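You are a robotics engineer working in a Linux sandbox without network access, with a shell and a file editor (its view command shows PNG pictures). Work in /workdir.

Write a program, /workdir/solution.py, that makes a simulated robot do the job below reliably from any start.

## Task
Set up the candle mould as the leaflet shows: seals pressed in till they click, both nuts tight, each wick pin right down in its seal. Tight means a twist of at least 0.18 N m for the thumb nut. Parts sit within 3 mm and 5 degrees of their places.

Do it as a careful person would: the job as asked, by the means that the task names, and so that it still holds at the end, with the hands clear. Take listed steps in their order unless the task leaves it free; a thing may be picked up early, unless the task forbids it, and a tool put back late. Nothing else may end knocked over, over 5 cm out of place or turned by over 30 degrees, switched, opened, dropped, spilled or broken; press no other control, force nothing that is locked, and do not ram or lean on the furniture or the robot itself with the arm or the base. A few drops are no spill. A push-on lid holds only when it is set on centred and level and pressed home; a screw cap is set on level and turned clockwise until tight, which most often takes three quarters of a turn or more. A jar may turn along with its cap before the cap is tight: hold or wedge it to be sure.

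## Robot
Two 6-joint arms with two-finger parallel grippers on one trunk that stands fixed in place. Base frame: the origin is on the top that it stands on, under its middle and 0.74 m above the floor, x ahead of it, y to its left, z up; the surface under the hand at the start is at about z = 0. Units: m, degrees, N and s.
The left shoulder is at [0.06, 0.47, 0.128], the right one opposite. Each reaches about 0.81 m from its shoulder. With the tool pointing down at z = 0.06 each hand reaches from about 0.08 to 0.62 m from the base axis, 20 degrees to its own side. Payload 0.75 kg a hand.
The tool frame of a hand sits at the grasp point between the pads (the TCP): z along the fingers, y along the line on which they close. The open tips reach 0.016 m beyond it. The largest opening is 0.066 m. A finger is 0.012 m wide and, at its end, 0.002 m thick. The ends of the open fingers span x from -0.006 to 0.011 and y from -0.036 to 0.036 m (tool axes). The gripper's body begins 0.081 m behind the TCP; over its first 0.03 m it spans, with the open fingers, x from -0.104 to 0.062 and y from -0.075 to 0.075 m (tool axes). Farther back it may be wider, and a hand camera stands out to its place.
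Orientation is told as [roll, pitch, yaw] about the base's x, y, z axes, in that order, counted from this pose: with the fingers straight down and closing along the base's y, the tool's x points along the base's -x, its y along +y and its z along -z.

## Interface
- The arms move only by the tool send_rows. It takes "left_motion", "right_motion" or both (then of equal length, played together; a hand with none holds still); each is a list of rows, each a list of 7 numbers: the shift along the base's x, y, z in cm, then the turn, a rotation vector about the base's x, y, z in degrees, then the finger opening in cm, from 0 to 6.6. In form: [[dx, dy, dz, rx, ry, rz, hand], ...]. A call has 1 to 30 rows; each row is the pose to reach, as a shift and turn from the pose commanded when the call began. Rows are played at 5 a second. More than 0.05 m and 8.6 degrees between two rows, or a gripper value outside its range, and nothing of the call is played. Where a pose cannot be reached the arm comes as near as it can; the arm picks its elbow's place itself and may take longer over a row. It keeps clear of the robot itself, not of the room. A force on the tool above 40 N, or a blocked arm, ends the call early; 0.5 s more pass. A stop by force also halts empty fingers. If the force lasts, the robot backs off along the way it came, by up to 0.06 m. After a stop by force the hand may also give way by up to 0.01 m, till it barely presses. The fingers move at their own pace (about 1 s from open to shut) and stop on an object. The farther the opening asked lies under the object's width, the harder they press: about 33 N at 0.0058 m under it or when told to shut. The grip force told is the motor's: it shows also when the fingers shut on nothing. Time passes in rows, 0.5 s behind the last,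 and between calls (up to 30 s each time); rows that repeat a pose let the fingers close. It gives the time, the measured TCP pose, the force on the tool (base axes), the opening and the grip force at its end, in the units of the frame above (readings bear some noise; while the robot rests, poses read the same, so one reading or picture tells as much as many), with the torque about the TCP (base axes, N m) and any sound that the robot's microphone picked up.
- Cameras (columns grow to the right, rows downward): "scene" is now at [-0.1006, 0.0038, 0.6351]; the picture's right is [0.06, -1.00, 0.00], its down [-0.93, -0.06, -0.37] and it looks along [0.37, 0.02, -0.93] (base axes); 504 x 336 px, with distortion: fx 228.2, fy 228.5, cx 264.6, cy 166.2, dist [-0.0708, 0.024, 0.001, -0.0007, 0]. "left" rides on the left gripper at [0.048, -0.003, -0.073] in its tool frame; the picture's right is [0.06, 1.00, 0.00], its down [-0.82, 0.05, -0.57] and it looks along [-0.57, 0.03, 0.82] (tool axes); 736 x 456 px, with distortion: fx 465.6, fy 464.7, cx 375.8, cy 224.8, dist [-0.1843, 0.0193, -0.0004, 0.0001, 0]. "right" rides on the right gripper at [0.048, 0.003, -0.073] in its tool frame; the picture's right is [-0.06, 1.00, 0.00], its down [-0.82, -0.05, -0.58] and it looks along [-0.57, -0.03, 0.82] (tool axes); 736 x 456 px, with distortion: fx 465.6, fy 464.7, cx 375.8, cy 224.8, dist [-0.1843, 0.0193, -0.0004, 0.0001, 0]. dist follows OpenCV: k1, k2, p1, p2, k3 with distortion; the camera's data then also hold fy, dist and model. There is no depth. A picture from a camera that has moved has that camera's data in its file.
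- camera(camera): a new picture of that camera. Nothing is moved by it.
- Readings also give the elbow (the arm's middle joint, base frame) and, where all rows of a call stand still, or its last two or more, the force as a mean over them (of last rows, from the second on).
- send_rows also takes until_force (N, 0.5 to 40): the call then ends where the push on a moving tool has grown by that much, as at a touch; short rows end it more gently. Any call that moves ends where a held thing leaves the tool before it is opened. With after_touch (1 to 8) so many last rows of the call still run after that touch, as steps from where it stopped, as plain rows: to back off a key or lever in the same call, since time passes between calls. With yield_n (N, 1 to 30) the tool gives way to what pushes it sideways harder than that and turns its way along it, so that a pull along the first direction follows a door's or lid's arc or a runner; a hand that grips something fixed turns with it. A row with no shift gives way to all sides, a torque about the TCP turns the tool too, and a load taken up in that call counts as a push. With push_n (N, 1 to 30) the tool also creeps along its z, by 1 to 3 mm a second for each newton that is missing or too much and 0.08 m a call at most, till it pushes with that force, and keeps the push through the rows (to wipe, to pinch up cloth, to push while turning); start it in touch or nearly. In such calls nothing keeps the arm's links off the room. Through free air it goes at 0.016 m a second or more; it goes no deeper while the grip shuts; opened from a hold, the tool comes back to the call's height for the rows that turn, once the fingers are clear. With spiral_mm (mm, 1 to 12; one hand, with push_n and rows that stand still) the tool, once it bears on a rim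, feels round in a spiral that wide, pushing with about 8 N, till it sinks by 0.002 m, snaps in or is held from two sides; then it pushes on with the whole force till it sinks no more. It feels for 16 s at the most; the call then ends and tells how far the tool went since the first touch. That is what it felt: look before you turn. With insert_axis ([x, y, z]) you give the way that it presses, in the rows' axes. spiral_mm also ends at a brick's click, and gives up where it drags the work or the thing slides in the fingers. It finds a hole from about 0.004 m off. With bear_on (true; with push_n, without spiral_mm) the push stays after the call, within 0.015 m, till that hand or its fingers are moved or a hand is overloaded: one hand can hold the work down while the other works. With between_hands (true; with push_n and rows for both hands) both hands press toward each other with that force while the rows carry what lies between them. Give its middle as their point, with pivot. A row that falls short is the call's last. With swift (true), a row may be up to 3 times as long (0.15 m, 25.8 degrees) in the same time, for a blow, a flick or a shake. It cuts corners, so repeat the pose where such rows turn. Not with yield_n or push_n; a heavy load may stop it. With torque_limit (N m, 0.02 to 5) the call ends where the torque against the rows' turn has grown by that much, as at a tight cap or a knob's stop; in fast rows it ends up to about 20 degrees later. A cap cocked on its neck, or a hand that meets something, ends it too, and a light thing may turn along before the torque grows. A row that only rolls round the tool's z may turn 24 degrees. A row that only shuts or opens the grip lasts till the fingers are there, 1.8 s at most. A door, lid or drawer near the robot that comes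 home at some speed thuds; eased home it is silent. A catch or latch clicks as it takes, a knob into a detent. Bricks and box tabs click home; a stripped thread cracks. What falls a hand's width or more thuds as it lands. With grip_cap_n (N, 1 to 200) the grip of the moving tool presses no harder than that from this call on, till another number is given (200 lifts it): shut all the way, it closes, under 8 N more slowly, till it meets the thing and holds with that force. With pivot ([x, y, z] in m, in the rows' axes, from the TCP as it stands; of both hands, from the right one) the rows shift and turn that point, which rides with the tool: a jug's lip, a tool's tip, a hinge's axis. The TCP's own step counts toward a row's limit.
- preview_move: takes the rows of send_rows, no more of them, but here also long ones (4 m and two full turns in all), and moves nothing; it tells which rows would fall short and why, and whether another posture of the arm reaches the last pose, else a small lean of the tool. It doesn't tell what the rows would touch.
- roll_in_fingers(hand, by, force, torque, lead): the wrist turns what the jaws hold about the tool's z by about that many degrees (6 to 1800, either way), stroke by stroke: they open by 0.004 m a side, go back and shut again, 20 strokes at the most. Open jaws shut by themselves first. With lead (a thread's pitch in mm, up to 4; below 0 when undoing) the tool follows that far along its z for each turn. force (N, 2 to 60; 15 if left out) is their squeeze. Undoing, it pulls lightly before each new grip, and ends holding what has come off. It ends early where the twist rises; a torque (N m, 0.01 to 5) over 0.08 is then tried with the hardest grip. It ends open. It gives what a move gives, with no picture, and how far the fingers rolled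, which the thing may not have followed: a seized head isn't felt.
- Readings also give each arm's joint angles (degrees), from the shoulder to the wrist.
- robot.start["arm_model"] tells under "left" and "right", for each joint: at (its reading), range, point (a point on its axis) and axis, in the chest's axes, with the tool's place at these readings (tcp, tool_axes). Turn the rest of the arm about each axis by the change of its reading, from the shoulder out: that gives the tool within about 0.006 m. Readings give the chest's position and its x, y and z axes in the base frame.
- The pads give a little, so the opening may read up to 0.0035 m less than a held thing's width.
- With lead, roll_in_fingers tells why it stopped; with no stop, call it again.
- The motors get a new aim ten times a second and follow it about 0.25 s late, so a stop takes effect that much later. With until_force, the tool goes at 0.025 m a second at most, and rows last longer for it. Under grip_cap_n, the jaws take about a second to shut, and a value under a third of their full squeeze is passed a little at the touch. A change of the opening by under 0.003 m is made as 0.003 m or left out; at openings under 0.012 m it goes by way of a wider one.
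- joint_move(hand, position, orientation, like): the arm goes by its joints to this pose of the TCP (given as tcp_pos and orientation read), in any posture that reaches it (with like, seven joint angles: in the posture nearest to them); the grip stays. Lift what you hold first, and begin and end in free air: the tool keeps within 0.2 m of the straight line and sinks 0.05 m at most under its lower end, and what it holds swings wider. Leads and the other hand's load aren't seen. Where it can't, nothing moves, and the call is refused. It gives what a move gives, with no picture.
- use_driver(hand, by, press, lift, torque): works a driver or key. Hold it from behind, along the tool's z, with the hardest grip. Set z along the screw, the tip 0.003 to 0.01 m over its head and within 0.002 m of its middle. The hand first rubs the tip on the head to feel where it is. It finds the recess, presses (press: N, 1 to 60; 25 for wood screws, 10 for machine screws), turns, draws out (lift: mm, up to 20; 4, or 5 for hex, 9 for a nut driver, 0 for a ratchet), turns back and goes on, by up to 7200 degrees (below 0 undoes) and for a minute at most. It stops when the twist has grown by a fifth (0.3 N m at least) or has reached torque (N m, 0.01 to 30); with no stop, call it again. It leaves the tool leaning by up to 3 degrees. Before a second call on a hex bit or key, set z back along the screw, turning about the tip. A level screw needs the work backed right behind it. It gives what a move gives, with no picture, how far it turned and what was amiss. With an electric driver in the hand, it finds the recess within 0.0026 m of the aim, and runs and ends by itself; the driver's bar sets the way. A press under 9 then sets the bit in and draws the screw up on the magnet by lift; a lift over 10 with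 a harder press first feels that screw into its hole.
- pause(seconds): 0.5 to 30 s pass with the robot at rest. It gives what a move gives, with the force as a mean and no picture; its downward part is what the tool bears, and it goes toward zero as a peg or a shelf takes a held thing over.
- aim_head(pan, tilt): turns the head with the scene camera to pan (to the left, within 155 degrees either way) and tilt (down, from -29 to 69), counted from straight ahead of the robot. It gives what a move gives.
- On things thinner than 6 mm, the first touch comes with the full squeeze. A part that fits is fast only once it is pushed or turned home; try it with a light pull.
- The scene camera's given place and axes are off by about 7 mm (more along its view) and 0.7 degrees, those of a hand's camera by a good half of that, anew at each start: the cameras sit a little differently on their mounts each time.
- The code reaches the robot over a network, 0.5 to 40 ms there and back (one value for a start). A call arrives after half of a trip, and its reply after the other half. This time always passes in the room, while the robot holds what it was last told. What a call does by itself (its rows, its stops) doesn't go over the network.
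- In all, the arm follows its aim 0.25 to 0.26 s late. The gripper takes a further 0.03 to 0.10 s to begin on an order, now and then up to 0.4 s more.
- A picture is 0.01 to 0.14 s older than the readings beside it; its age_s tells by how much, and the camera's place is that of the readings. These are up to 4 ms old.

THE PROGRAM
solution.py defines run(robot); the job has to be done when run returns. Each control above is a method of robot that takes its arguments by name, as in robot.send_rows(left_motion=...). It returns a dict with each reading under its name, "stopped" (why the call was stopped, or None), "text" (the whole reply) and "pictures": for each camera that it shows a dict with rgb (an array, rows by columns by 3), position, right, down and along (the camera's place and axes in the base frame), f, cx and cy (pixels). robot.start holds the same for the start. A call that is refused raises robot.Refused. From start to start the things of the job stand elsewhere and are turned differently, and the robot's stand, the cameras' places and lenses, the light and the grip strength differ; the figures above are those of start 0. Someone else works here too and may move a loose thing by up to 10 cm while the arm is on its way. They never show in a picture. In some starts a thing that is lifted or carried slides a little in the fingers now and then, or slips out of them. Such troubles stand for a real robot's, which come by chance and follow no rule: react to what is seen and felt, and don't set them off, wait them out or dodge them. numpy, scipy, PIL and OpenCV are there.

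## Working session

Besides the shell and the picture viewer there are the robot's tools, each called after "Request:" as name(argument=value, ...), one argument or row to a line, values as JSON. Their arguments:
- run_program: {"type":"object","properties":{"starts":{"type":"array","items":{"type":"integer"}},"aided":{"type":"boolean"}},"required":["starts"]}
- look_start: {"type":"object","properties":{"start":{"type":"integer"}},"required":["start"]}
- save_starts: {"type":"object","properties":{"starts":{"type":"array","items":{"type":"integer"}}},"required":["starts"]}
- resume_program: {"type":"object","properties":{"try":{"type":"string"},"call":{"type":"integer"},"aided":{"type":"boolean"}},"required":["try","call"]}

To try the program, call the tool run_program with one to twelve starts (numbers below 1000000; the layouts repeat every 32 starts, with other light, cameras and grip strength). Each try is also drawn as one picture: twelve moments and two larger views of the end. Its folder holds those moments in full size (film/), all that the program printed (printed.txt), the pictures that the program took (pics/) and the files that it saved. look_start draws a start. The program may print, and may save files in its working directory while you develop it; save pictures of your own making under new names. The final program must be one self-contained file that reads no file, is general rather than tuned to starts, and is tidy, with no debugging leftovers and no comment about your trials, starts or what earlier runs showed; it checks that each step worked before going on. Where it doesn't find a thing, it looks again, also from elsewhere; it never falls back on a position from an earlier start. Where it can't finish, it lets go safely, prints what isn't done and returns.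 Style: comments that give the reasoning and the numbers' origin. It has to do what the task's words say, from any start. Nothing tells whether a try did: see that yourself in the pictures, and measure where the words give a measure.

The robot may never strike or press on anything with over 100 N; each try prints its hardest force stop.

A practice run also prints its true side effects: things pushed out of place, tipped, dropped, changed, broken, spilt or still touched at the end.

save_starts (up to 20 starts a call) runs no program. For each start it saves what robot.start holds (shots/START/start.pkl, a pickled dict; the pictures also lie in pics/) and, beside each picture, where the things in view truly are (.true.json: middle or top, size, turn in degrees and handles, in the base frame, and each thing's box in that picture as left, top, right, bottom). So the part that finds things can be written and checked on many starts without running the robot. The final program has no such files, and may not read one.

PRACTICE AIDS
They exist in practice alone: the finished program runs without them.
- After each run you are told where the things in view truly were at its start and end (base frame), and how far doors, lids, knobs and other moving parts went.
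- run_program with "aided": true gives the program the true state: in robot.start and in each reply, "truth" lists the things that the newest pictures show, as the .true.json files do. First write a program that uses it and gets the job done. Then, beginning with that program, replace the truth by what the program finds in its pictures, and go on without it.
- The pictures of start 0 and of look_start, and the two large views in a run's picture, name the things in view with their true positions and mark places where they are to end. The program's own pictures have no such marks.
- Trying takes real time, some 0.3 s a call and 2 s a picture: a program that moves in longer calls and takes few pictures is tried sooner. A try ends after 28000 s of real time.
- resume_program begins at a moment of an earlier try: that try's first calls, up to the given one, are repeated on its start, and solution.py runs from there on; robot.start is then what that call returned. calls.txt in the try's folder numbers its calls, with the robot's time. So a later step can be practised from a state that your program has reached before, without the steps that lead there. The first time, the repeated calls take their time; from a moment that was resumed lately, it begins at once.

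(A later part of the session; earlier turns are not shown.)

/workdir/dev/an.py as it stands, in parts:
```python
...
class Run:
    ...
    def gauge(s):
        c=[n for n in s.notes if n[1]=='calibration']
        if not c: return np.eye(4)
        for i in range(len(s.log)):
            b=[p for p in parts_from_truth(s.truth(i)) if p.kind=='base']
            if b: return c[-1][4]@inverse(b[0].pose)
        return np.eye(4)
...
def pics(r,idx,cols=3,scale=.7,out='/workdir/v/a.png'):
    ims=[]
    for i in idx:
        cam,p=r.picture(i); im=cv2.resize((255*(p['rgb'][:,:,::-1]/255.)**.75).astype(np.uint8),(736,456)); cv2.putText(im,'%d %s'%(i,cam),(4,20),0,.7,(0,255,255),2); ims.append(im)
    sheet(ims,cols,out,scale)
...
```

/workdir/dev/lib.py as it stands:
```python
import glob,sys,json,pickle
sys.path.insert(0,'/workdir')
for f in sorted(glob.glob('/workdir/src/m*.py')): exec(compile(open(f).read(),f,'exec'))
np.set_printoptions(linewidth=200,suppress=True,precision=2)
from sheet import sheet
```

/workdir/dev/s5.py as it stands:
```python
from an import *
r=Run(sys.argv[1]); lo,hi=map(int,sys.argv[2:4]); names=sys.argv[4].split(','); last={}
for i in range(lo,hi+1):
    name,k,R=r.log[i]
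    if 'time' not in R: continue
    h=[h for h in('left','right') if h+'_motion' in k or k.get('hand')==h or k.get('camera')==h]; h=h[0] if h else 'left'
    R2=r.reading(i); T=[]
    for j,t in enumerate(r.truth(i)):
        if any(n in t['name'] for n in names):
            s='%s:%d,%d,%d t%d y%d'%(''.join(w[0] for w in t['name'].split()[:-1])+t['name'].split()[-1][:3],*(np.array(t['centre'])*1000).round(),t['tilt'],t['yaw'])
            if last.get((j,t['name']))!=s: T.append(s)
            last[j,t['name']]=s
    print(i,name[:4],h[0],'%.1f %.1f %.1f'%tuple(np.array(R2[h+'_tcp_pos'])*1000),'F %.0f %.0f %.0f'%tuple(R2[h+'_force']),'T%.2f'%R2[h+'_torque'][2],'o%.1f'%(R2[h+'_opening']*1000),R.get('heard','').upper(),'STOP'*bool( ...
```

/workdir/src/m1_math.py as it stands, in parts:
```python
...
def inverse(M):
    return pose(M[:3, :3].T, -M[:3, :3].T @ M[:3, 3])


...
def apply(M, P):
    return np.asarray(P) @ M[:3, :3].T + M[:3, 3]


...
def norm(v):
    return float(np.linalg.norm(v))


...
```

Request:
run_program(
  starts=[17,18,19,21,22,23,24,26],
  aided=true,
)

```text
start 17: the program ran to its end; ended at 1242 s after 726 calls; force stops 0; side effects: none; picture: runs/035_start17/film.png
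truly, at the start (base frame, m): small mould tube middle [0.442, -0.083, 0.038], turned -30.0 degrees; medium mould tube middle [0.164, -0.002, 0.038], turned -71.0 degrees; large mould tube middle [0.416, 0.052, 0.038], turned 19.0 degrees; pouring pan middle [0.094, -0.226, 0.011], turned 42.0 degrees; wick bridge middle [0.301, -0.275, 0.008], turned -110.0 degrees; wick pin middle [0.436, 0.334, 0.072], turned -90.0 degrees; wick pin middle [0.436, 0.29, 0.072], turned -90.0 degrees; wick pin middle [0.436, 0.244, 0.072], turned -90.0 degrees; small seal middle [0.177, 0.232, 0.014], turned 81.0 degrees; medium seal middle [0.079, 0.312, 0.014], turned -151.0 degrees; large seal middle [0.183, 0.149, 0.014], turned 14.0 degrees; thumb nut middle [0.388, -0.178, 0.008], turned 116.0 degrees; thumb nut middle [0.426, -0.231, 0.008], turned -111.0 degrees; mould base middle [0.305, 0.02, 0.076], turned -90.0 degrees; mould leaflet middle [0.608, -0.063, 0.133], turned -95.0 degrees; grooved post middle [0.255, -0.511, 0.055], turned 90.0 degrees
truly, at the end (base frame, m): small mould tube middle [0.305, 0.076, 0.069], turned -13.0 degrees; medium mould tube middle [0.305, 0.027, 0.069], turned -113.0 degrees; large mould tube middle [0.305, -0.03, 0.069], turned 0.0 degrees; pouring pan middle [0.305, 0.02, 0.112], turned -90.0 degrees; wick bridge middle [0.305, 0.02, 0.131], turned -90.0 degrees; wick pin middle [0.304, 0.076, 0.092], turned -76.0 degrees; wick pin middle [0.305, -0.031, 0.093], turned 132.0 degrees; wick pin middle [0.305, 0.026, 0.092], turned 122.0 degrees; small seal middle [0.305, 0.076, 0.029], turned 92.0 degrees; medium seal middle [0.305, 0.027, 0.029], turned 136.0 degrees; large seal middle [0.305, -0.03, 0.029], turned 51.0 degrees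; thumb nut middle [0.305, -0.078, 0.147], turned 96.0 degrees; thumb nut middle [0.305, 0.118, 0.147], turned 57.0 degrees; grooved post middle [0.255, -0.511, 0.055], turned 90.0 degrees; grooved post middle [0.255, -0.557, 0.055], turned 90.0 degrees; amber pane middle [0.385, -0.51, 0.044], turned 0.0 degrees
The mould is set up.
real 2464 cpu 141 calls 727

start 18: the program ran to its end; ended at 1311 s after 708 calls; force stops 0; side effects: none; picture: runs/035_start18/film.png
truly, at the start (base frame, m): small mould tube middle [0.384, -0.027, 0.038], turned 87.0 degrees; medium mould tube middle [0.378, 0.384, 0.038], turned -108.0 degrees; large mould tube middle [0.067, 0.202, 0.038], turned -98.0 degrees; pouring pan middle [0.07, -0.142, 0.011], turned -168.0 degrees; wick bridge middle [0.277, -0.274, 0.008], turned -98.0 degrees; wick pin middle [0.386, 0.284, 0.072], turned -90.0 degrees; wick pin middle [0.386, 0.24, 0.072], turned -90.0 degrees; wick pin middle [0.386, 0.194, 0.072], turned -90.0 degrees; small seal middle [0.308, 0.241, 0.014], turned -22.0 degrees; medium seal middle [0.21, 0.396, 0.014], turned 107.0 degrees; large seal middle [0.126, 0.042, 0.014], turned 77.0 degrees; thumb nut middle [0.38, -0.203, 0.008], turned 7.0 degrees; thumb nut middle [0.418, -0.357, 0.008], turned -48.0 degrees; mould base middle [0.255, -0.03, 0.076], turned -90.0 degrees; mould leaflet middle [0.542, 0.006, 0.133], turned -84.0 degrees
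truly, at the end (base frame, m): small mould tube middle [0.255, 0.026, 0.069], turned 99.0 degrees; medium mould tube middle [0.255, -0.023, 0.069], turned -173.0 degrees; large mould tube middle [0.255, -0.08, 0.069], turned 132.0 degrees; pouring pan middle [0.07, -0.142, 0.011], turned -168.0 degrees; wick bridge middle [0.277, -0.274, 0.008], turned -98.0 degrees; wick pin middle [0.386, 0.284, 0.072], turned -90.0 degrees; wick pin middle [0.386, 0.24, 0.072], turned -90.0 degrees; wick pin middle [0.386, 0.194, 0.072], turned -90.0 degrees; small seal middle [0.255, 0.026, 0.029], turned 63.0 degrees; medium seal middle [0.255, -0.023, 0.029], turned 16.0 degrees; large seal middle [0.255, -0.08, 0.029], turned 141.0 degrees; thumb nut middle [0.38, -0.203, 0.008], turned 7.0 degrees; thumb nut middle [0.418, -0.357, 0.008], turned -48.0 degrees; amber pane middle [0.335, -0.56, 0.044], turned 0.0 degrees; grooved post middle [0.205, -0.561, 0.055], turned 90.0 degrees; amber pane middle [0.335, -0.608, 0.044], turned 0.0 degrees
small tube: the small tube does not sit right
large tube: the large tube does not sit right
large tube: the large tube does not sit right
large tube: the large tube does not sit right
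large tube: the large tube does not sit right
large tube: the large tube does not sit right
large tube: the large tube does not sit right
large tube: the large tube does not sit right
large tube: the large tube does not sit right
large tube: the large tube does not sit right
large tube: the large tube does not sit right
Stopped: the large tube could not be put in. Steps not done: tube, pan, bridge, nut, tightening, pin.
real 1953 cpu 163 calls 709

start 19: the program ran to its end; ended at 1204 s after 698 calls; force stops 0; side effects: none; picture: runs/035_start19/film.png
truly, at the start (base frame, m): small mould tube middle [0.415, 0.059, 0.038], turned 167.0 degrees; medium mould tube middle [0.124, -0.023, 0.038], turned -32.0 degrees; large mould tube middle [0.534, 0.3, 0.038], turned -96.0 degrees; pouring pan middle [0.151, -0.268, 0.011], turned -66.0 degrees; wick bridge middle [0.331, -0.296, 0.008], turned -93.0 degrees; wick pin middle [0.436, 0.284, 0.072], turned -90.0 degrees; wick pin middle [0.436, 0.24, 0.072], turned -90.0 degrees; wick pin middle [0.436, 0.194, 0.072], turned -90.0 degrees; small seal middle [0.307, 0.168, 0.014], turned -155.0 degrees; medium seal middle [0.06, 0.229, 0.014], turned 31.0 degrees; large seal middle [0.128, 0.157, 0.014], turned 96.0 degrees; thumb nut middle [0.431, -0.133, 0.008], turned -147.0 degrees; thumb nut middle [0.381, -0.269, 0.008], turned 118.0 degrees; mould base middle [0.305, -0.03, 0.076], turned -90.0 degrees; mould leaflet middle [0.584, -0.006, 0.133], turned -89.0 degrees
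truly, at the end (base frame, m): small mould tube middle [0.303, 0.026, 0.069], turned 125.0 degrees; medium mould tube middle [0.303, -0.023, 0.069], turned -84.0 degrees; large mould tube middle [0.303, -0.08, 0.069], turned -156.0 degrees; pouring pan middle [0.303, -0.031, 0.112], turned -90.0 degrees; wick bridge middle [0.303, -0.031, 0.131], turned -90.0 degrees; wick pin middle [0.303, -0.08, 0.092], turned -105.0 degrees; wick pin middle [0.303, 0.025, 0.092], turned -33.0 degrees; wick pin middle [0.303, -0.024, 0.093], turned 120.0 degrees; small seal middle [0.303, 0.026, 0.029], turned -96.0 degrees; medium seal middle [0.303, -0.023, 0.029], turned -123.0 degrees; large seal middle [0.303, -0.08, 0.029], turned 125.0 degrees; thumb nut middle [0.303, 0.068, 0.147], turned -4.0 degrees; thumb nut middle [0.303, -0.128, 0.147], turned 103.0 degrees; grooved post middle [0.255, -0.561, 0.055], turned 90.0 degrees; grooved post middle [0.255, -0.607, 0.055], turned 90.0 degrees; amber pane middle [0.385, -0.56, 0.044], turned 0.0 degrees
medium tube: the medium tube was not where it had been seen
  [375] stopped in row 9 (left hand): the held thing left the tool; the commanded pose is now the measured one
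nut: the left arm was stopped
The mould is set up.
real 2422 cpu 108 calls 699

start 21: the program ran to its end; ended at 1225 s after 721 calls; force stops 0; side effects: none; picture: runs/035_start21/film.png
truly, at the start (base frame, m): small mould tube middle [0.161, -0.004, 0.038], turned -28.0 degrees; medium mould tube middle [0.266, 0.252, 0.038], turned -64.0 degrees; large mould tube middle [0.36, 0.346, 0.038], turned 128.0 degrees; pouring pan middle [0.224, -0.216, 0.011], turned -112.0 degrees; wick bridge middle [0.325, -0.179, 0.008], turned -93.0 degrees; wick pin middle [0.435, 0.385, 0.072], turned -90.0 degrees; wick pin middle [0.436, 0.34, 0.072], turned -90.0 degrees; wick pin middle [0.436, 0.295, 0.072], turned -90.0 degrees; small seal middle [0.352, 0.24, 0.014], turned -37.0 degrees; medium seal middle [0.327, 0.492, 0.014], turned -66.0 degrees; large seal middle [0.422, 0.14, 0.014], turned -78.0 degrees; thumb nut middle [0.41, -0.082, 0.008], turned 3.0 degrees; thumb nut middle [0.471, -0.157, 0.008], turned -140.0 degrees; mould base middle [0.305, 0.07, 0.076], turned -90.0 degrees; mould leaflet middle [0.599, 0.104, 0.133], turned -88.0 degrees
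truly, at the end (base frame, m): small mould tube middle [0.304, 0.125, 0.069], turned -112.0 degrees; medium mould tube middle [0.303, 0.077, 0.069], turned -101.0 degrees; large mould tube middle [0.301, 0.019, 0.069], turned 61.0 degrees; pouring pan middle [0.302, 0.069, 0.112], turned -91.0 degrees; wick bridge middle [0.302, 0.069, 0.131], turned -91.0 degrees; wick pin middle [0.301, 0.019, 0.093], turned -127.0 degrees; wick pin middle [0.303, 0.076, 0.092], turned -117.0 degrees; wick pin middle [0.304, 0.125, 0.092], turned -84.0 degrees; small seal middle [0.304, 0.125, 0.029], turned -88.0 degrees; medium seal middle [0.303, 0.076, 0.029], turned -137.0 degrees; large seal middle [0.302, 0.019, 0.029], turned -122.0 degrees; thumb nut middle [0.3, -0.029, 0.147], turned 12.0 degrees; thumb nut middle [0.305, 0.167, 0.147], turned 10.0 degrees; grooved post middle [0.255, -0.461, 0.055], turned 90.0 degrees; grooved post middle [0.255, -0.507, 0.055], turned 90.0 degrees; grooved post middle [0.255, -0.553, 0.055], turned 90.0 degrees
The mould is set up.
real 2465 cpu 116 calls 722

start 22: the program ran to its end; ended at 1164 s after 668 calls; force stops 0; side effects: none; picture: runs/035_start22/film.png
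truly, at the start (base frame, m): small mould tube middle [0.336, 0.151, 0.038], turned -123.0 degrees; medium mould tube middle [0.186, 0.015, 0.038], turned -17.0 degrees; large mould tube middle [0.254, 0.31, 0.038], turned 115.0 degrees; pouring pan middle [0.17, -0.203, 0.011], turned -83.0 degrees; wick bridge middle [0.382, -0.335, 0.008], turned -94.0 degrees; wick pin middle [0.436, 0.284, 0.072], turned -90.0 degrees; wick pin middle [0.436, 0.24, 0.072], turned -90.0 degrees; wick pin middle [0.436, 0.194, 0.072], turned -90.0 degrees; small seal middle [0.268, 0.201, 0.014], turned 137.0 degrees; medium seal middle [0.153, 0.299, 0.014], turned -27.0 degrees; large seal middle [0.154, 0.094, 0.014], turned -167.0 degrees; thumb nut middle [0.427, -0.078, 0.008], turned -178.0 degrees; thumb nut middle [0.433, -0.36, 0.008], turned -159.0 degrees; mould base middle [0.305, -0.03, 0.076], turned -90.0 degrees; mould leaflet middle [0.613, -0.021, 0.133], turned -86.0 degrees
truly, at the end (base frame, m): small mould tube middle [0.305, 0.026, 0.069], turned -152.0 degrees; medium mould tube middle [0.305, -0.023, 0.069], turned -65.0 degrees; large mould tube middle [0.305, -0.08, 0.069], turned 127.0 degrees; pouring pan middle [0.305, -0.03, 0.112], turned -90.0 degrees; wick bridge middle [0.305, -0.03, 0.131], turned -90.0 degrees; wick pin middle [0.304, -0.08, 0.093], turned -113.0 degrees; wick pin middle [0.305, -0.024, 0.092], turned -102.0 degrees; wick pin middle [0.304, 0.026, 0.092], turned -38.0 degrees; small seal middle [0.305, 0.026, 0.029], turned -164.0 degrees; medium seal middle [0.305, -0.023, 0.029], turned -28.0 degrees; large seal middle [0.305, -0.08, 0.029], turned -139.0 degrees; thumb nut middle [0.305, -0.128, 0.147], turned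 156.0 degrees; thumb nut middle [0.305, 0.068, 0.147], turned -4.0 degrees; grooved post middle [0.255, -0.561, 0.055], turned 90.0 degrees; amber pane middle [0.385, -0.56, 0.044], turned 0.0 degrees; grooved post middle [0.255, -0.607, 0.055], turned 90.0 degrees
The mould is set up.
real 2263 cpu 119 calls 669

start 23: the program ran to its end; ended at 1162 s after 694 calls; force stops 0; side effects: none; picture: runs/035_start23/film.png
truly, at the start (base frame, m): small mould tube middle [0.365, 0.176, 0.038], turned 11.0 degrees; medium mould tube middle [0.352, 0.352, 0.038], turned -40.0 degrees; large mould tube middle [0.279, 0.335, 0.038], turned -96.0 degrees; pouring pan middle [0.419, -0.38, 0.011], turned 83.0 degrees; wick bridge middle [0.287, -0.274, 0.008], turned -65.0 degrees; wick pin middle [0.436, 0.285, 0.072], turned -90.0 degrees; wick pin middle [0.436, 0.24, 0.072], turned -90.0 degrees; wick pin middle [0.436, 0.195, 0.072], turned -90.0 degrees; small seal middle [0.191, 0.29, 0.014], turned -92.0 degrees; medium seal middle [0.289, 0.262, 0.014], turned 86.0 degrees; large seal middle [0.397, 0.028, 0.014], turned 4.0 degrees; thumb nut middle [0.448, -0.172, 0.008], turned -155.0 degrees; thumb nut middle [0.543, -0.317, 0.008], turned 132.0 degrees; mould base middle [0.305, -0.03, 0.076], turned -90.0 degrees; mould leaflet middle [0.613, -0.045, 0.133], turned -92.0 degrees; grooved post middle [0.255, -0.561, 0.055], turned 90.0 degrees
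truly, at the end (base frame, m): small mould tube middle [0.304, 0.026, 0.069], turned -67.0 degrees; medium mould tube middle [0.304, -0.023, 0.069], turned -106.0 degrees; large mould tube middle [0.304, -0.079, 0.069], turned 168.0 degrees; pouring pan middle [0.304, -0.03, 0.112], turned -90.0 degrees; wick bridge middle [0.304, -0.03, 0.131], turned -90.0 degrees; wick pin middle [0.304, -0.08, 0.093], turned -113.0 degrees; wick pin middle [0.304, -0.024, 0.092], turned -103.0 degrees; wick pin middle [0.304, 0.026, 0.092], turned -34.0 degrees; small seal middle [0.304, 0.026, 0.029], turned -111.0 degrees; medium seal middle [0.304, -0.023, 0.029], turned 105.0 degrees; large seal middle [0.304, -0.08, 0.029], turned -27.0 degrees; thumb nut middle [0.305, -0.128, 0.147], turned -176.0 degrees; thumb nut middle [0.304, 0.068, 0.147], turned 102.0 degrees; grooved post middle [0.255, -0.561, 0.055], turned 90.0 degrees; amber pane middle [0.385, -0.56, 0.044], turned 0.0 degrees; grooved post middle [0.255, -0.607, 0.055], turned 90.0 degrees
nut: the nut was not where it had been seen
The mould is set up.
real 2322 cpu 118 calls 695

start 24: the program ran to its end; ended at 1205 s after 672 calls; force stops 0; side effects: none; picture: runs/035_start24/film.png
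truly, at the start (base frame, m): small mould tube middle [0.182, 0.02, 0.038], turned 173.0 degrees; medium mould tube middle [0.203, -0.051, 0.038], turned -104.0 degrees; large mould tube middle [0.305, 0.171, 0.038], turned 152.0 degrees; pouring pan middle [0.181, -0.268, 0.011], turned -52.0 degrees; wick bridge middle [0.33, -0.285, 0.008], turned -83.0 degrees; wick pin middle [0.436, 0.284, 0.072], turned -90.0 degrees; wick pin middle [0.436, 0.24, 0.072], turned -90.0 degrees; wick pin middle [0.436, 0.194, 0.072], turned -90.0 degrees; small seal middle [0.165, 0.244, 0.014], turned 52.0 degrees; medium seal middle [0.278, 0.355, 0.014], turned -45.0 degrees; large seal middle [0.101, 0.106, 0.014], turned 48.0 degrees; thumb nut middle [0.433, -0.153, 0.008], turned 53.0 degrees; thumb nut middle [0.518, -0.337, 0.008], turned -4.0 degrees; mould base middle [0.305, -0.03, 0.076], turned -90.0 degrees; mould leaflet middle [0.592, -0.042, 0.133], turned -88.0 degrees
truly, at the end (base frame, m): small mould tube middle [0.304, 0.026, 0.069], turned 124.0 degrees; medium mould tube middle [0.305, -0.023, 0.069], turned -105.0 degrees; large mould tube middle [0.304, -0.08, 0.069], turned 121.0 degrees; pouring pan middle [0.304, -0.031, 0.112], turned -90.0 degrees; wick bridge middle [0.304, -0.031, 0.131], turned -90.0 degrees; wick pin middle [0.304, 0.025, 0.092], turned -69.0 degrees; wick pin middle [0.304, -0.081, 0.093], turned 148.0 degrees; wick pin middle [0.304, -0.023, 0.093], turned 123.0 degrees; small seal middle [0.305, 0.026, 0.029], turned -20.0 degrees; medium seal middle [0.304, -0.023, 0.029], turned -75.0 degrees; large seal middle [0.304, -0.08, 0.029], turned 113.0 degrees; thumb nut middle [0.304, -0.128, 0.147], turned 30.0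 degrees; thumb nut middle [0.305, 0.068, 0.147], turned -149.0 degrees; grooved post middle [0.255, -0.561, 0.055], turned 90.0 degrees; amber pane middle [0.385, -0.56, 0.044], turned 0.0 degrees; grooved post middle [0.255, -0.607, 0.055], turned 90.0 degrees
The mould is set up.
real 2381 cpu 133 calls 673

start 26: the program ran to its end; ended at 289 s after 85 calls; force stops 0; side effects: none; picture: runs/035_start26/film.png
truly, at the start (base frame, m): small mould tube middle [0.468, -0.033, 0.038], turned 26.0 degrees; medium mould tube middle [0.199, 0.138, 0.038], turned -4.0 degrees; large mould tube middle [0.319, 0.325, 0.038], turned -167.0 degrees; pouring pan middle [0.2, -0.268, 0.011], turned 26.0 degrees; wick bridge middle [0.423, -0.241, 0.008], turned -62.0 degrees; wick pin middle [0.436, 0.384, 0.072], turned -90.0 degrees; wick pin middle [0.436, 0.34, 0.072], turned -90.0 degrees; wick pin middle [0.436, 0.294, 0.072], turned -90.0 degrees; small seal middle [0.164, 0.257, 0.014], turned -106.0 degrees; medium seal middle [0.275, 0.428, 0.014], turned 30.0 degrees; large seal middle [0.128, 0.087, 0.014], turned 171.0 degrees; thumb nut middle [0.468, 0.045, 0.008], turned -144.0 degrees; thumb nut middle [0.304, -0.102, 0.008], turned 102.0 degrees; mould base middle [0.305, 0.07, 0.076], turned -90.0 degrees; mould leaflet middle [0.607, 0.047, 0.133], turned -90.0 degrees; grooved post middle [0.255, -0.461, 0.055], turned 90.0 degrees
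truly, at the end (base frame, m): small mould tube middle [0.468, -0.033, 0.038], turned 26.0 degrees; medium mould tube middle [0.199, 0.138, 0.038], turned -4.0 degrees; large mould tube middle [0.319, 0.325, 0.038], turned -167.0 degrees; pouring pan middle [0.2, -0.268, 0.011], turned 26.0 degrees; wick bridge middle [0.423, -0.241, 0.008], turned -62.0 degrees; wick pin middle [0.436, 0.384, 0.072], turned -90.0 degrees; wick pin middle [0.436, 0.34, 0.072], turned -90.0 degrees; wick pin middle [0.436, 0.294, 0.072], turned -90.0 degrees; small seal middle [0.164, 0.257, 0.014], turned -106.0 degrees; medium seal middle [0.275, 0.428, 0.014], turned 30.0 degrees; large seal middle [0.128, 0.087, 0.014], turned 171.0 degrees; thumb nut middle [0.468, 0.045, 0.008], turned -144.0 degrees; thumb nut middle [0.304, -0.102, 0.008], turned 102.0 degrees; grooved post middle [0.255, -0.461, 0.055], turned 90.0 degrees; grooved post middle [0.255, -0.507, 0.055], turned 90.0 degrees; grooved post middle [0.255, -0.553, 0.055], turned 90.0 degrees
Stopped: not found: small tube. Steps not done: survey, seal, tube, pan, bridge, nut, tightening, pin.
real 471 cpu 106 calls 86
```

```bash
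cd /workdir/dev; python3 an.py 035_start18 0 330 settle,stage,grip | cut -c1-170 | tail -90
```

```text
40 86s calibration l0.6/0.83 l1.3/0.82 l0.3/0.88 l0.5/0.84 l0.8/0.89 r0.3/0.83 r0.4/0.89 r0.6/0.85 r0.3/0.87 r0.4/0.86 [[-0.1, -0.2, 0.1, 1.4, -0.0, 3.1], [0.9, 0.1, -0.3
42 94s find missing ['small seal', 'medium seal', 'medium tube', 'large tube', 'nut', 'pin', 'pin', 'pin'] hints [[0.21, 0.39, 0.01], [0.31, 0.24, 0.01], [0.21, 0.4, 0.01
44 119s find missing ['small seal', 'medium tube', 'large tube', 'nut', 'pin', 'pin'] hints [[0.31, 0.24, 0.01], [0.38, 0.19, 0.07], [0.38, 0.24, 0.07], [0.41, 0.11, 0.07
46 130s find missing ['nut'] hints [[0.42, -0.35, 0.01]]
49 146s find missing [] hints []
== 54 154s plan small seal cost 0.8 True left -20 [0.26 0.03 0.01]
57 162s measure small seal flip 0 sup 0.76 n 80 moved (-0.2 0.1 0.1|0.0 -0.0 -0.0) err [-1.1  0.2 -0.4] tilt 0.0/0
67 184s grasp sup 0.63 n 63 (1.2 1.0 1.3|0.3 0.9 -0.2) err [-0.7  0.8  1.4] tilt 1.1/4
67 184s grasp sup 0.74 n 64 (0.4 0.9 1.0|-0.5 4.2 0.2) err [-0.5  0.6  1.5] tilt 4.3/4
67 184s local sup 0.91 n 67 (-0.1 0.3 -0.4|0.0 0.0 -0.0)
79 209s mould (0.2 0.3 0.3|0.0 -0.0 0.1) sup 0.72 n 215
79 209s seated small seal sup 0.94 n 43 (0.2 0.0 -0.3|-0.0 0.0 0.0)
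== 84 214s plan medium seal cost 0.3 True left -10 [ 0.26 -0.02  0.01]
86 217s measure medium seal flip 0 sup 0.79 n 91 moved (0.4 0.4 0.4|-0.0 0.0 0.0) err [-0.5  0.2 -0.1] tilt 0.0/0
96 238s grasp sup 0.75 n 76 (1.4 -0.4 -1.6|-0.6 -0.3 0.1) err [0.5 0.6 1.3] tilt 0.5/1
96 238s grasp sup 0.78 n 74 (1.6 -0.5 -1.7|-0.7 -0.9 0.1) err [0.6 0.7 1.4] tilt 1.0/1
96 238s local sup 0.84 n 80 (-0.0 0.1 -0.4|-0.0 0.0 0.0)
== 103 249s plan medium seal cost 0.1 True left -10 [ 0.26 -0.02  0.01]
105 253s grasp sup 0.77 n 74 (0.5 -0.1 2.8|0.2 0.7 0.0) err [0.6 0.3 1.5] tilt 0.4/2
105 253s grasp sup 0.78 n 76 (0.2 -0.0 3.1|0.3 1.4 0.0) err [0.6 0.2 1.2] tilt 1.2/2
105 253s local sup 0.81 n 75 (-0.1 0.0 -0.3|-0.0 -0.0 0.1)
118 278s mould (0.1 -0.2 -0.2|-0.0 -0.0 -0.1) sup 0.74 n 204
118 278s seated medium seal sup 0.93 n 48 (0.0 -0.1 0.1|-0.0 0.0 -0.0)
== 121 284s plan large seal cost 0.4 True left 20 [ 0.26 -0.08  0.01]
124 290s measure large seal flip 0 sup 0.74 n 109 moved (-0.0 -0.2 -0.2|-0.0 -0.0 0.0) err [-0.7 -0.2 -0.7] tilt 0.0/0
131 304s grasp sup 0.73 n 103 (-2.4 0.8 1.1|-0.1 0.2 -0.0) err [-0.  -0.  -1.1] tilt 0.4/0
131 304s grasp sup 0.74 n 104 (-2.4 0.8 1.1|-0.1 0.3 0.0) err [-0.  -0.  -1.1] tilt 0.4/0
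131 304s local sup 0.83 n 42 (-0.0 0.5 -0.5|0.0 -0.0 -0.0)
143 328s mould (0.1 0.2 -0.3|-0.0 -0.0 0.1) sup 0.74 n 193
143 328s seated large seal sup 0.91 n 43 (0.1 -0.1 0.2|-0.0 0.0 -0.0)
== 147 328s plan small tube cost 0.2 True right 20 [0.26 0.03 0.03]
149 334s measure small tube flip 0 sup 0.99 n 76 moved (0.5 -0.4 -1.5|-0.0 -0.0 0.0) err [ 0.7 -0.4 -2. ] tilt 0.0/0
158 348s grasp sup 0.91 n 71 (0.5 -0.3 -0.6|0.3 0.2 -0.1) err [ 0.9 -0.4 -0.5] tilt 0.4/0
158 348s grasp sup 0.92 n 69 (0.5 -0.3 -0.7|0.3 0.2 -0.1) err [ 0.9 -0.5 -0.5] tilt 0.4/0
158 348s local sup 0.79 n 27 (0.6 -0.3 0.2|-0.0 -0.0 0.4)
159 348s gone 0.60 w 0.04 (-1.3 0.0 -0.0|-0.0 0.0 0.6)
== 166 359s plan small tube cost 0.2 True right 20 [0.26 0.03 0.03]
168 361s grasp sup 0.92 n 69 (-0.3 -0.0 0.3|0.2 2.0 -0.0) err [ 1.  -0.1 -1.1] tilt 1.9/2
168 361s grasp sup 0.93 n 69 (-0.1 0.0 0.0|0.1 2.2 -0.0) err [ 0.8 -0.4 -0.9] tilt 2.2/2
168 361s local sup 0.79 n 24 (0.5 -0.6 0.0|-0.0 -0.0 0.3)
169 361s gone 0.61 w 0.04 (-1.2 0.1 -0.0|-0.0 0.0 0.5)
180 380s mould (0.2 0.2 -0.4|-0.0 -0.0 -0.1) sup 0.74 n 218
180 380s seated small tube sup 0.97 n 36 (0.5 0.6 -2.7|-0.1 0.1 0.0)
180 380s trouble the small tube does not sit right
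== 183 386s plan small tube cost 0.1 True left -10 [0.26 0.03 0.03]
185 390s measure small tube flip 0 sup 0.93 n 76 moved (-0.7 -0.1 1.8|0.0 -0.0 0.0) err [-0.5 -0.2 -1.4] tilt 0.0/0
197 407s grasp sup 0.71 n 73 (0.1 -0.0 0.2|-0.2 0.1 -0.0) err [ 0.1 -0.2 -1.3] tilt 0.5/0
197 407s grasp sup 0.61 n 81 (-6.5 1.1 5.5|0.6 -12.8 0.7) err [  4.  -10.   -7.4] tilt 12.5/0
197 407s local sup 0.87 n 94 (-0.5 0.2 0.0|-0.0 -0.0 0.0)
209 429s mould (0.0 0.1 -0.2|-0.0 0.0 0.0) sup 0.75 n 203
209 429s seated small tube sup 0.97 n 36 (0.5 0.8 -2.3|-0.1 0.1 0.0)
== 214 434s plan medium tube cost 0.1 True left 0 [ 0.26 -0.02  0.03]
216 438s measure medium tube flip 0 sup 0.96 n 92 moved (-0.1 0.2 -1.2|-0.0 0.0 -0.0) err [-0.5  0.1 -1.7] tilt 0.0/0
223 452s grasp sup 0.77 n 87 (0.1 0.1 -0.8|-0.1 0.4 0.0) err [-0.6 -0.1 -1.3] tilt 0.8/0
223 452s grasp sup 0.77 n 87 (0.1 0.1 -0.8|-0.1 0.4 -0.0) err [-0.6 -0.1 -1.3] tilt 0.8/0
223 452s local sup 0.86 n 57 (-0.5 0.7 -0.5|-0.0 -0.0 0.0)
== 230 462s plan medium tube cost 0.1 True left 0 [ 0.26 -0.02  0.03]
232 467s grasp sup 0.71 n 87 (1.2 -0.1 -1.2|0.0 0.5 -0.0) err [-0.4  0.7  0.2] tilt 0.6/2
232 467s grasp sup 0.80 n 90 (-0.1 0.1 0.0|0.1 1.8 0.0) err [ 0.1 -0.  -1. ] tilt 1.9/2
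232 467s local sup 0.88 n 48 (-0.5 0.6 -0.7|-0.0 -0.0 0.1)
242 486s mould (0.1 0.0 -0.1|0.0 -0.1 0.1) sup 0.67 n 197
242 486s seated medium tube sup 0.98 n 44 (0.9 0.2 -2.4|-0.0 0.2 -0.0)
== 245 490s plan large tube cost 0.6 True left 30 [ 0.26 -0.08  0.03]
248 496s measure large tube flip 0 sup 0.92 n 108 moved (0.5 0.0 -0.5|-0.0 0.0 0.0) err [-0.4 -0.9 -1. ] tilt 0.0/0
254 509s grasp sup 0.74 n 106 (-0.1 -0.7 0.4|0.2 0.3 -0.1) err [-0.1 -0.  -1.2] tilt 1.0/1
254 509s grasp sup 0.72 n 103 (0.5 -0.5 -0.3|0.1 0.7 -0.1) err [ 0.1  0.9 -0.9] tilt 1.2/1
254 509s local sup 0.63 n 16 (-0.1 1.1 -0.3|-0.0 0.0 0.0)
255 509s gone 0.59 w 0.05 (-1.3 0.1 -0.0|0.0 -0.0 0.4)
267 532s mould (-0.4 1.9 -0.9|0.1 -0.1 1.3) sup 0.50 n 180
267 532s seated large tube sup 0.98 n 42 (-0.9 -0.7 -3.1|0.1 -0.1 0.0)
267 532s trouble the large tube does not sit right
== 269 532s plan large tube cost 0.1 True right 0 [ 0.26 -0.08  0.03]
271 538s measure large tube flip 0 sup 0.93 n 108 moved (-3.2 0.1 2.1|-0.0 -0.0 -0.0) err [-0.   0.3 -1.5] tilt 0.0/0
281 553s grasp sup 0.87 n 106 (-0.2 0.7 -0.3|0.4 0.2 -0.1) err [-0.7 -0.2 -1. ] tilt 0.5/0
281 553s grasp sup 0.87 n 104 (-0.2 0.7 -0.3|0.4 0.2 -0.1) err [-0.7 -0.2 -1. ] tilt 0.6/0
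281 553s local sup 0.70 n 161 (-3.2 -0.2 -0.8|-0.0 -0.0 -1.2)
291 570s mould (0.2 -0.1 -0.2|0.0 -0.0 -0.2) sup 0.52 n 156
291 570s seated large tube sup 0.97 n 44 (-1.3 -0.9 -3.4|0.1 -0.2 0.0)
291 570s trouble the large tube does not sit right
== 293 570s plan large tube cost 0.1 True right -10 [ 0.26 -0.08  0.03]
295 576s measure large tube flip 0 sup 0.92 n 108 moved (-3.1 -0.3 2.4|-0.0 -0.0 -0.0) err [ 0.  -0.2 -1.4] tilt 0.0/0
307 595s grasp sup 0.84 n 111 (-0.5 -0.0 -0.2|-0.1 0.1 -0.0) err [-0.6 -0.1 -0.8] tilt 0.2/0
307 595s grasp sup 0.61 n 113 (-3.8 -0.6 2.8|-1.6 -7.5 -0.3) err [ 0.4  5.7 -4.3] tilt 7.9/0
307 595s local sup 0.81 n 154 (-3.2 -0.3 -0.5|0.0 -0.0 -1.2)
318 613s mould (-0.0 -0.3 -0.6|0.1 -0.1 0.1) sup 0.55 n 158
318 613s seated large tube sup 0.98 n 46 (-0.9 -0.7 -2.6|0.1 -0.1 0.0)
318 613s trouble the large tube does not sit right
== 321 619s plan large tube cost 0.3 True left 20 [ 0.26 -0.08  0.03]
323 623s measure large tube flip 0 sup 0.59 n 108 moved (-2.7 -0.6 1.0|0.0 0.0 0.0) err [ 0.4 -0.4 -2.1] tilt 0.0/0
```

```bash
cd /workdir/dev && python3 an.py 035_start26 | cut -c1-220; python3 - <<'E'
from an import *
r=Run('035_start26')
for n in r.notes:
    if n[1]=='offer' and n[2]=='tube' and norm(n[6][:2,3]-(.468,-.033))<.04: print(n[0],n[3],'%.2f w%.2f'%n[4:6],n[6][:2,3].round(4),n[7])
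print(r.gauge())
E
```

```text
40 89s calibration l0.4/0.88 l0.5/0.88 l0.8/0.90 l0.2/0.89 l0.2/0.85 r0.4/0.82 r0.2/0.72 r0.9/0.81 r0.5/0.72 r0.7/0.82 [[-0.0, -0.1, -0.0, -2.5, -2.1, 0.6], [0.7, 0.0, -0.2, -5.6, 2.0, -2.9]]
42 97s find missing ['small tube', 'pan', 'pin', 'pin'] hints [[0.2, -0.27, 0.01], [0.2, -0.27, 0.01], [0.15, -0.3, 0.01], [0.14, -0.3, 0.01], [0.44, 0.33, 0.07], [0.44, 0.37, 0.07], [0.23, -0.2, 0.07], [0.11, -0.41, 0.0
44 121s find missing ['small tube', 'pin', 'pin'] hints [[0.44, 0.33, 0.07], [0.44, 0.37, 0.07], [0.08, -0.27, 0.07], [0.47, -0.04, 0.07], [0.47, -0.05, 0.07], [0.08, 0.05, 0.07], [-0.01, 0.4, 0.04], [0.13, 0.38, 0.04]]
47 138s find missing ['small tube'] hints [[-0.01, 0.4, 0.04]]
51 152s find missing ['small tube'] hints []
56 168s find missing ['small tube'] hints []
59 178s find missing ['small tube'] hints []
62 189s find missing ['small tube'] hints []
66 204s find missing ['small tube'] hints [[0.13, 0.38, 0.04]]
70 215s find missing ['small tube'] hints []
72 224s find missing ['small tube'] hints []
75 236s find missing ['small tube'] hints [[-0.04, 0.51, 0.04]]
75 236s find missing ['small tube'] hints [[-0.04, 0.51, 0.04]]
79 256s find missing ['small tube'] hints [[-0.04, 0.51, 0.04]]
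81 265s find missing ['small tube'] hints [[-0.04, 0.51, 0.04]]
84 281s find missing ['small tube'] hints [[-0.04, 0.51, 0.04]]
[[ 1.    0.02 -0.    0.  ]
 [-0.02  1.   -0.   -0.  ]
 [ 0.    0.    1.    0.  ]
 [ 0.    0.    0.    1.  ]]
```

```bash
cd /workdir/dev && python3 an.py 035_start19 360 400 | cut -c1-170; python3 s5.py 035_start19 368 385 nut
```

```text
360 683s stage 0 (0.0 0.2 0.0|-0.1 0.3 0.1) [0.4, 0.5, 10.5] 
== 367 695s plan nut cost 1.4 True left 0 [0.31 0.07 0.15]
370 702s measure nut flip 0 sup 0.91 n 74 moved (-0.7 0.3 -0.2|-0.0 0.0 -0.0) err [ 0.6  0.  -0.3] tilt 0.0/0
373 708s settle 1 (-0.2 -0.4 1.0|-0.1 0.1 -0.5)
374 709s grip nut short 1.2 F 33
375 712s trouble the left arm was stopped
382 725s find missing [] hints []
== 384 725s plan nut cost 7.4 True left 0 [0.31 0.07 0.15]
387 734s measure nut flip 0 sup 0.91 n 74 moved (-0.0 0.1 -0.5|-0.0 0.0 -0.0) err [ 0.3 -0.7 -0.5] tilt 0.0/0
389 738s settle 0 (-0.5 -0.4 0.5|-0.0 -0.1 0.1)
390 739s grip nut short 1.2 F 33
394 747s grasp sup 0.77 n 53 (-0.0 -0.3 -0.8|0.2 0.6 0.0) err [-0.5 -0.1  0.4] tilt 0.5/0
394 747s grasp sup 0.77 n 53 (-0.0 -0.4 -0.9|0.4 0.6 0.0) err [-0.5 -0.1  0.4] tilt 0.5/0
394 747s local sup 0.73 n 82 (0.1 -0.7 0.0|-0.0 -0.0 -0.4)
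397 753s settle 2 (0.1 0.2 0.8|0.3 0.1 -0.1)
398 755s stage 0 (-0.0 0.3 0.2|-0.1 -0.2 -0.2) [-3.7, 5.5, 5.9] 
400 759s pull [-1.51  0.09  0.2 ] [-4.3, 6.3, -19.5]
368 send l 216.5 151.6 133.2 F 0 -1 5 T0.05 o44.4   tnut:189,75,8 t0 y-51 | tnut:303,-128,148 t0 y18
369 send l 209.3 89.9 66.1 F -0 -1 4 T-0.03 o44.4   
371 send l 190.4 79.5 64.8 F -3 10 0 T0.02 o44.4   
372 send l 190.9 79.3 20.0 F 0 -2 5 T-0.04 o44.4   
373 send l 192.0 78.6 16.6 F -3 10 1 T0.08 o44.4   
374 send l 192.5 78.5 16.3 F -3 9 0 T0.07 o26.8   tnut:190,75,8 t0 y-51
375 send l 191.3 78.1 62.3 F 0 -0 1 T0.01 o0.0  STOP tnut:192,72,8 t0 y-54
376 paus l 191.3 78.2 62.3 F 0 0 -0 T0.05 o0.0   
377 send l 330.1 391.5 282.4 F 0 -0 -6 T-0.04 o0.0   
378 send l 299.1 465.4 327.3 F 0 -0 -7 T-0.03 o0.0   
379 join l 299.0 468.9 321.3 F 8 -2 8 T0.07 o0.0   
381 send l 226.8 87.8 272.0 F -8 10 -6 T0.02 o66.0   
385 send l 212.3 83.4 167.8 F 7 -14 3 T-0.03 o43.9   
```

```bash
cd /workdir/dev && python3 - <<'E'
from an import *
r=Run('035_start26'); G=r.gauge()
for n in r.notes:
    if n[1]=='find' and n[0] in(42,47): print(n[0],[(a,apply(inverse(G),b[:3,3]).round(3).tolist()) for a,b in n[4]])
for n in r.notes:
    if n[1]=='offer' and n[0] in(42,44,47) and n[2] in('tube','pin') and n[4]>.3: print(n[0],n[2],n[3],'%.2f w%.2f'%n[4:6],apply(inverse(G),n[6][:3,3]).round(3),n[7])
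I=[n[0] for n in r.notes if n[1]=='view']; print(I)
pics(r,[i for i in I if i>=42][:9],3,.7)
E
```

```text
42 [('base', [0.305, 0.07, 0.0]), ('leaflet', [0.511, 0.05, -0.0]), ('small seal', [0.163, 0.257, -0.0]), ('medium seal', [0.274, 0.429, -0.0]), ('large seal', [0.128, 0.087, -0.0]), ('medium tube', [0.199, 0.138, -0.0]), ('large tube', [0.318, 0.324, -0.0]), ('bridge', [0.423, -0.241, -0.0]), ('nut', [0.304, -0.102, -0.0]), ('nut', [0.467, 0.045, -0.0]), ('pin', [0.434, 0.293, 0.005])]
47 [('base', [0.305, 0.07, 0.0]), ('leaflet', [0.511, 0.05, -0.0]), ('small seal', [0.163, 0.257, -0.0]), ('medium seal', [0.274, 0.429, -0.0]), ('large seal', [0.128, 0.087, -0.0]), ('medium tube', [0.199, 0.138, -0.0]), ('large tube', [0.318, 0.324, -0.0]), ('pan', [0.2, -0.267, -0.0]), ('bridge', [0.423, -0.241, -0.0]), ('nut', [0.304, -0.102, -0.0]), ('nut', [0.467, 0.045, -0.0]), ('pin', [0.434, 0.293, 0.005]), ('pin', [0.435, 0.384, 0.005]), ('pin', [0.435, 0.339, 0.005])]
42 pin None 0.70 w0.28 [0.43 0.34 0.01] True
42 pin None 0.68 w0.54 [0.43 0.29 0.01] True
42 pin None 0.64 w0.21 [0.43 0.38 0.01] True
42 pin None 0.49 w0.33 [ 0.23 -0.2   0.01] True
42 pin None 0.38 w0.18 [ 0.11 -0.41  0.01] True
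42 pin None 0.36 w0.34 [ 0.09 -0.27  0.01] True
42 pin None 0.35 w0.25 [ 0.47 -0.03  0.01] True
42 pin None 0.34 w0.22 [0.22 0.53 0.01] True
42 pin None 0.31 w0.22 [0.53 0.08 0.01] False
42 pin None 0.31 w0.25 [ 0.47 -0.04  0.01] True
42 pin None 0.30 w0.37 [0.08 0.06 0.01] True
42 tube 1 0.92 w3.51 [ 0.2   0.14 -0.  ] True
42 tube 2 0.72 w0.87 [ 0.32  0.32 -0.  ] True
42 tube 1 0.51 w0.84 [ 0.32  0.32 -0.  ] False
42 tube 1 0.47 w0.22 [ 0.53 -0.12 -0.  ] False
42 tube 0 0.46 w0.31 [-0.02  0.41 -0.  ] True
42 tube 1 0.41 w0.31 [ 0.26 -0.21 -0.  ] True
42 tube 0 0.41 w0.31 [ 0.53  0.16 -0.  ] False
42 tube 0 0.40 w0.22 [ 0.53 -0.13 -0.  ] False
42 tube 0 0.39 w1.72 [ 0.53  0.03 -0.  ] False
42 tube 2 0.38 w0.22 [ 0.53 -0.12 -0.  ] False
42 tube 0 0.38 w0.91 [ 0.31  0.32 -0.  ] False
42 tube 1 0.37 w0.31 [-0.02  0.4  -0.  ] True
42 tube 0 0.35 w0.31 [ 0.26 -0.22 -0.  ] True
42 tube 2 0.35 w0.31 [ 0.25 -0.21 -0.  ] True
42 tube 1 0.33 w1.58 [ 0.53  0.03 -0.  ] False
42 tube 1 0.32 w0.32 [ 0.1  -0.29 -0.  ] True
42 tube 2 0.31 w1.04 [ 0.27  0.28 -0.  ] True
42 tube 0 0.31 w3.69 [ 0.2   0.14 -0.  ] False
44 pin None 0.70 w0.28 [0.43 0.34 0.01] True
44 pin None 0.64 w0.21 [0.43 0.38 0.01] True
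44 pin None 0.36 w0.34 [ 0.09 -0.27  0.01] True
44 pin None 0.35 w0.25 [ 0.47 -0.03  0.01] True
44 pin None 0.31 w0.22 [0.53 0.08 0.01] False
44 pin None 0.31 w0.25 [ 0.47 -0.04  0.01] True
44 pin None 0.30 w0.37 [0.08 0.06 0.01] True
44 tube 0 0.46 w0.31 [-0.02  0.41 -0.  ] True
44 tube 0 0.42 w1.15 [ 0.52  0.13 -0.  ] False
44 tube 0 0.41 w0.31 [ 0.53  0.16 -0.  ] False
44 tube 0 0.40 w0.22 [ 0.53 -0.13 -0.  ] False
44 tube 0 0.39 w1.72 [ 0.53  0.03 -0.  ] False
44 tube 0 0.32 w0.19 [ 0.12  0.38 -0.  ] True
47 pin None 0.93 w1.21 [0.43 0.38 0.01] True
47 pin None 0.92 w1.28 [0.43 0.34 0.01] True
47 pin None 0.36 w0.34 [ 0.09 -0.27  0.01] True
47 pin None 0.35 w0.25 [ 0.47 -0.03  0.01] True
47 pin None 0.31 w0.22 [0.53 0.08 0.01] False
47 pin None 0.31 w0.25 [ 0.47 -0.04  0.01] True
47 pin None 0.30 w0.37 [0.08 0.06 0.01] True
47 tube 0 0.46 w0.31 [-0.02  0.41 -0.  ] True
47 tube 0 0.42 w1.15 [ 0.52  0.13 -0.  ] False
47 tube 0 0.41 w0.31 [ 0.53  0.16 -0.  ] False
47 tube 0 0.40 w0.22 [ 0.53 -0.13 -0.  ] False
47 tube 0 0.39 w1.72 [ 0.53  0.03 -0.  ] False
47 tube 0 0.39 w1.61 [ 0.21  0.28 -0.  ] True
[8, 10, 12, 15, 19, 22, 25, 28, 31, 34, 37, 40, 42, 44, 47, 51, 56, 59, 62, 66, 70, 72, 75, 79, 81, 84]
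```

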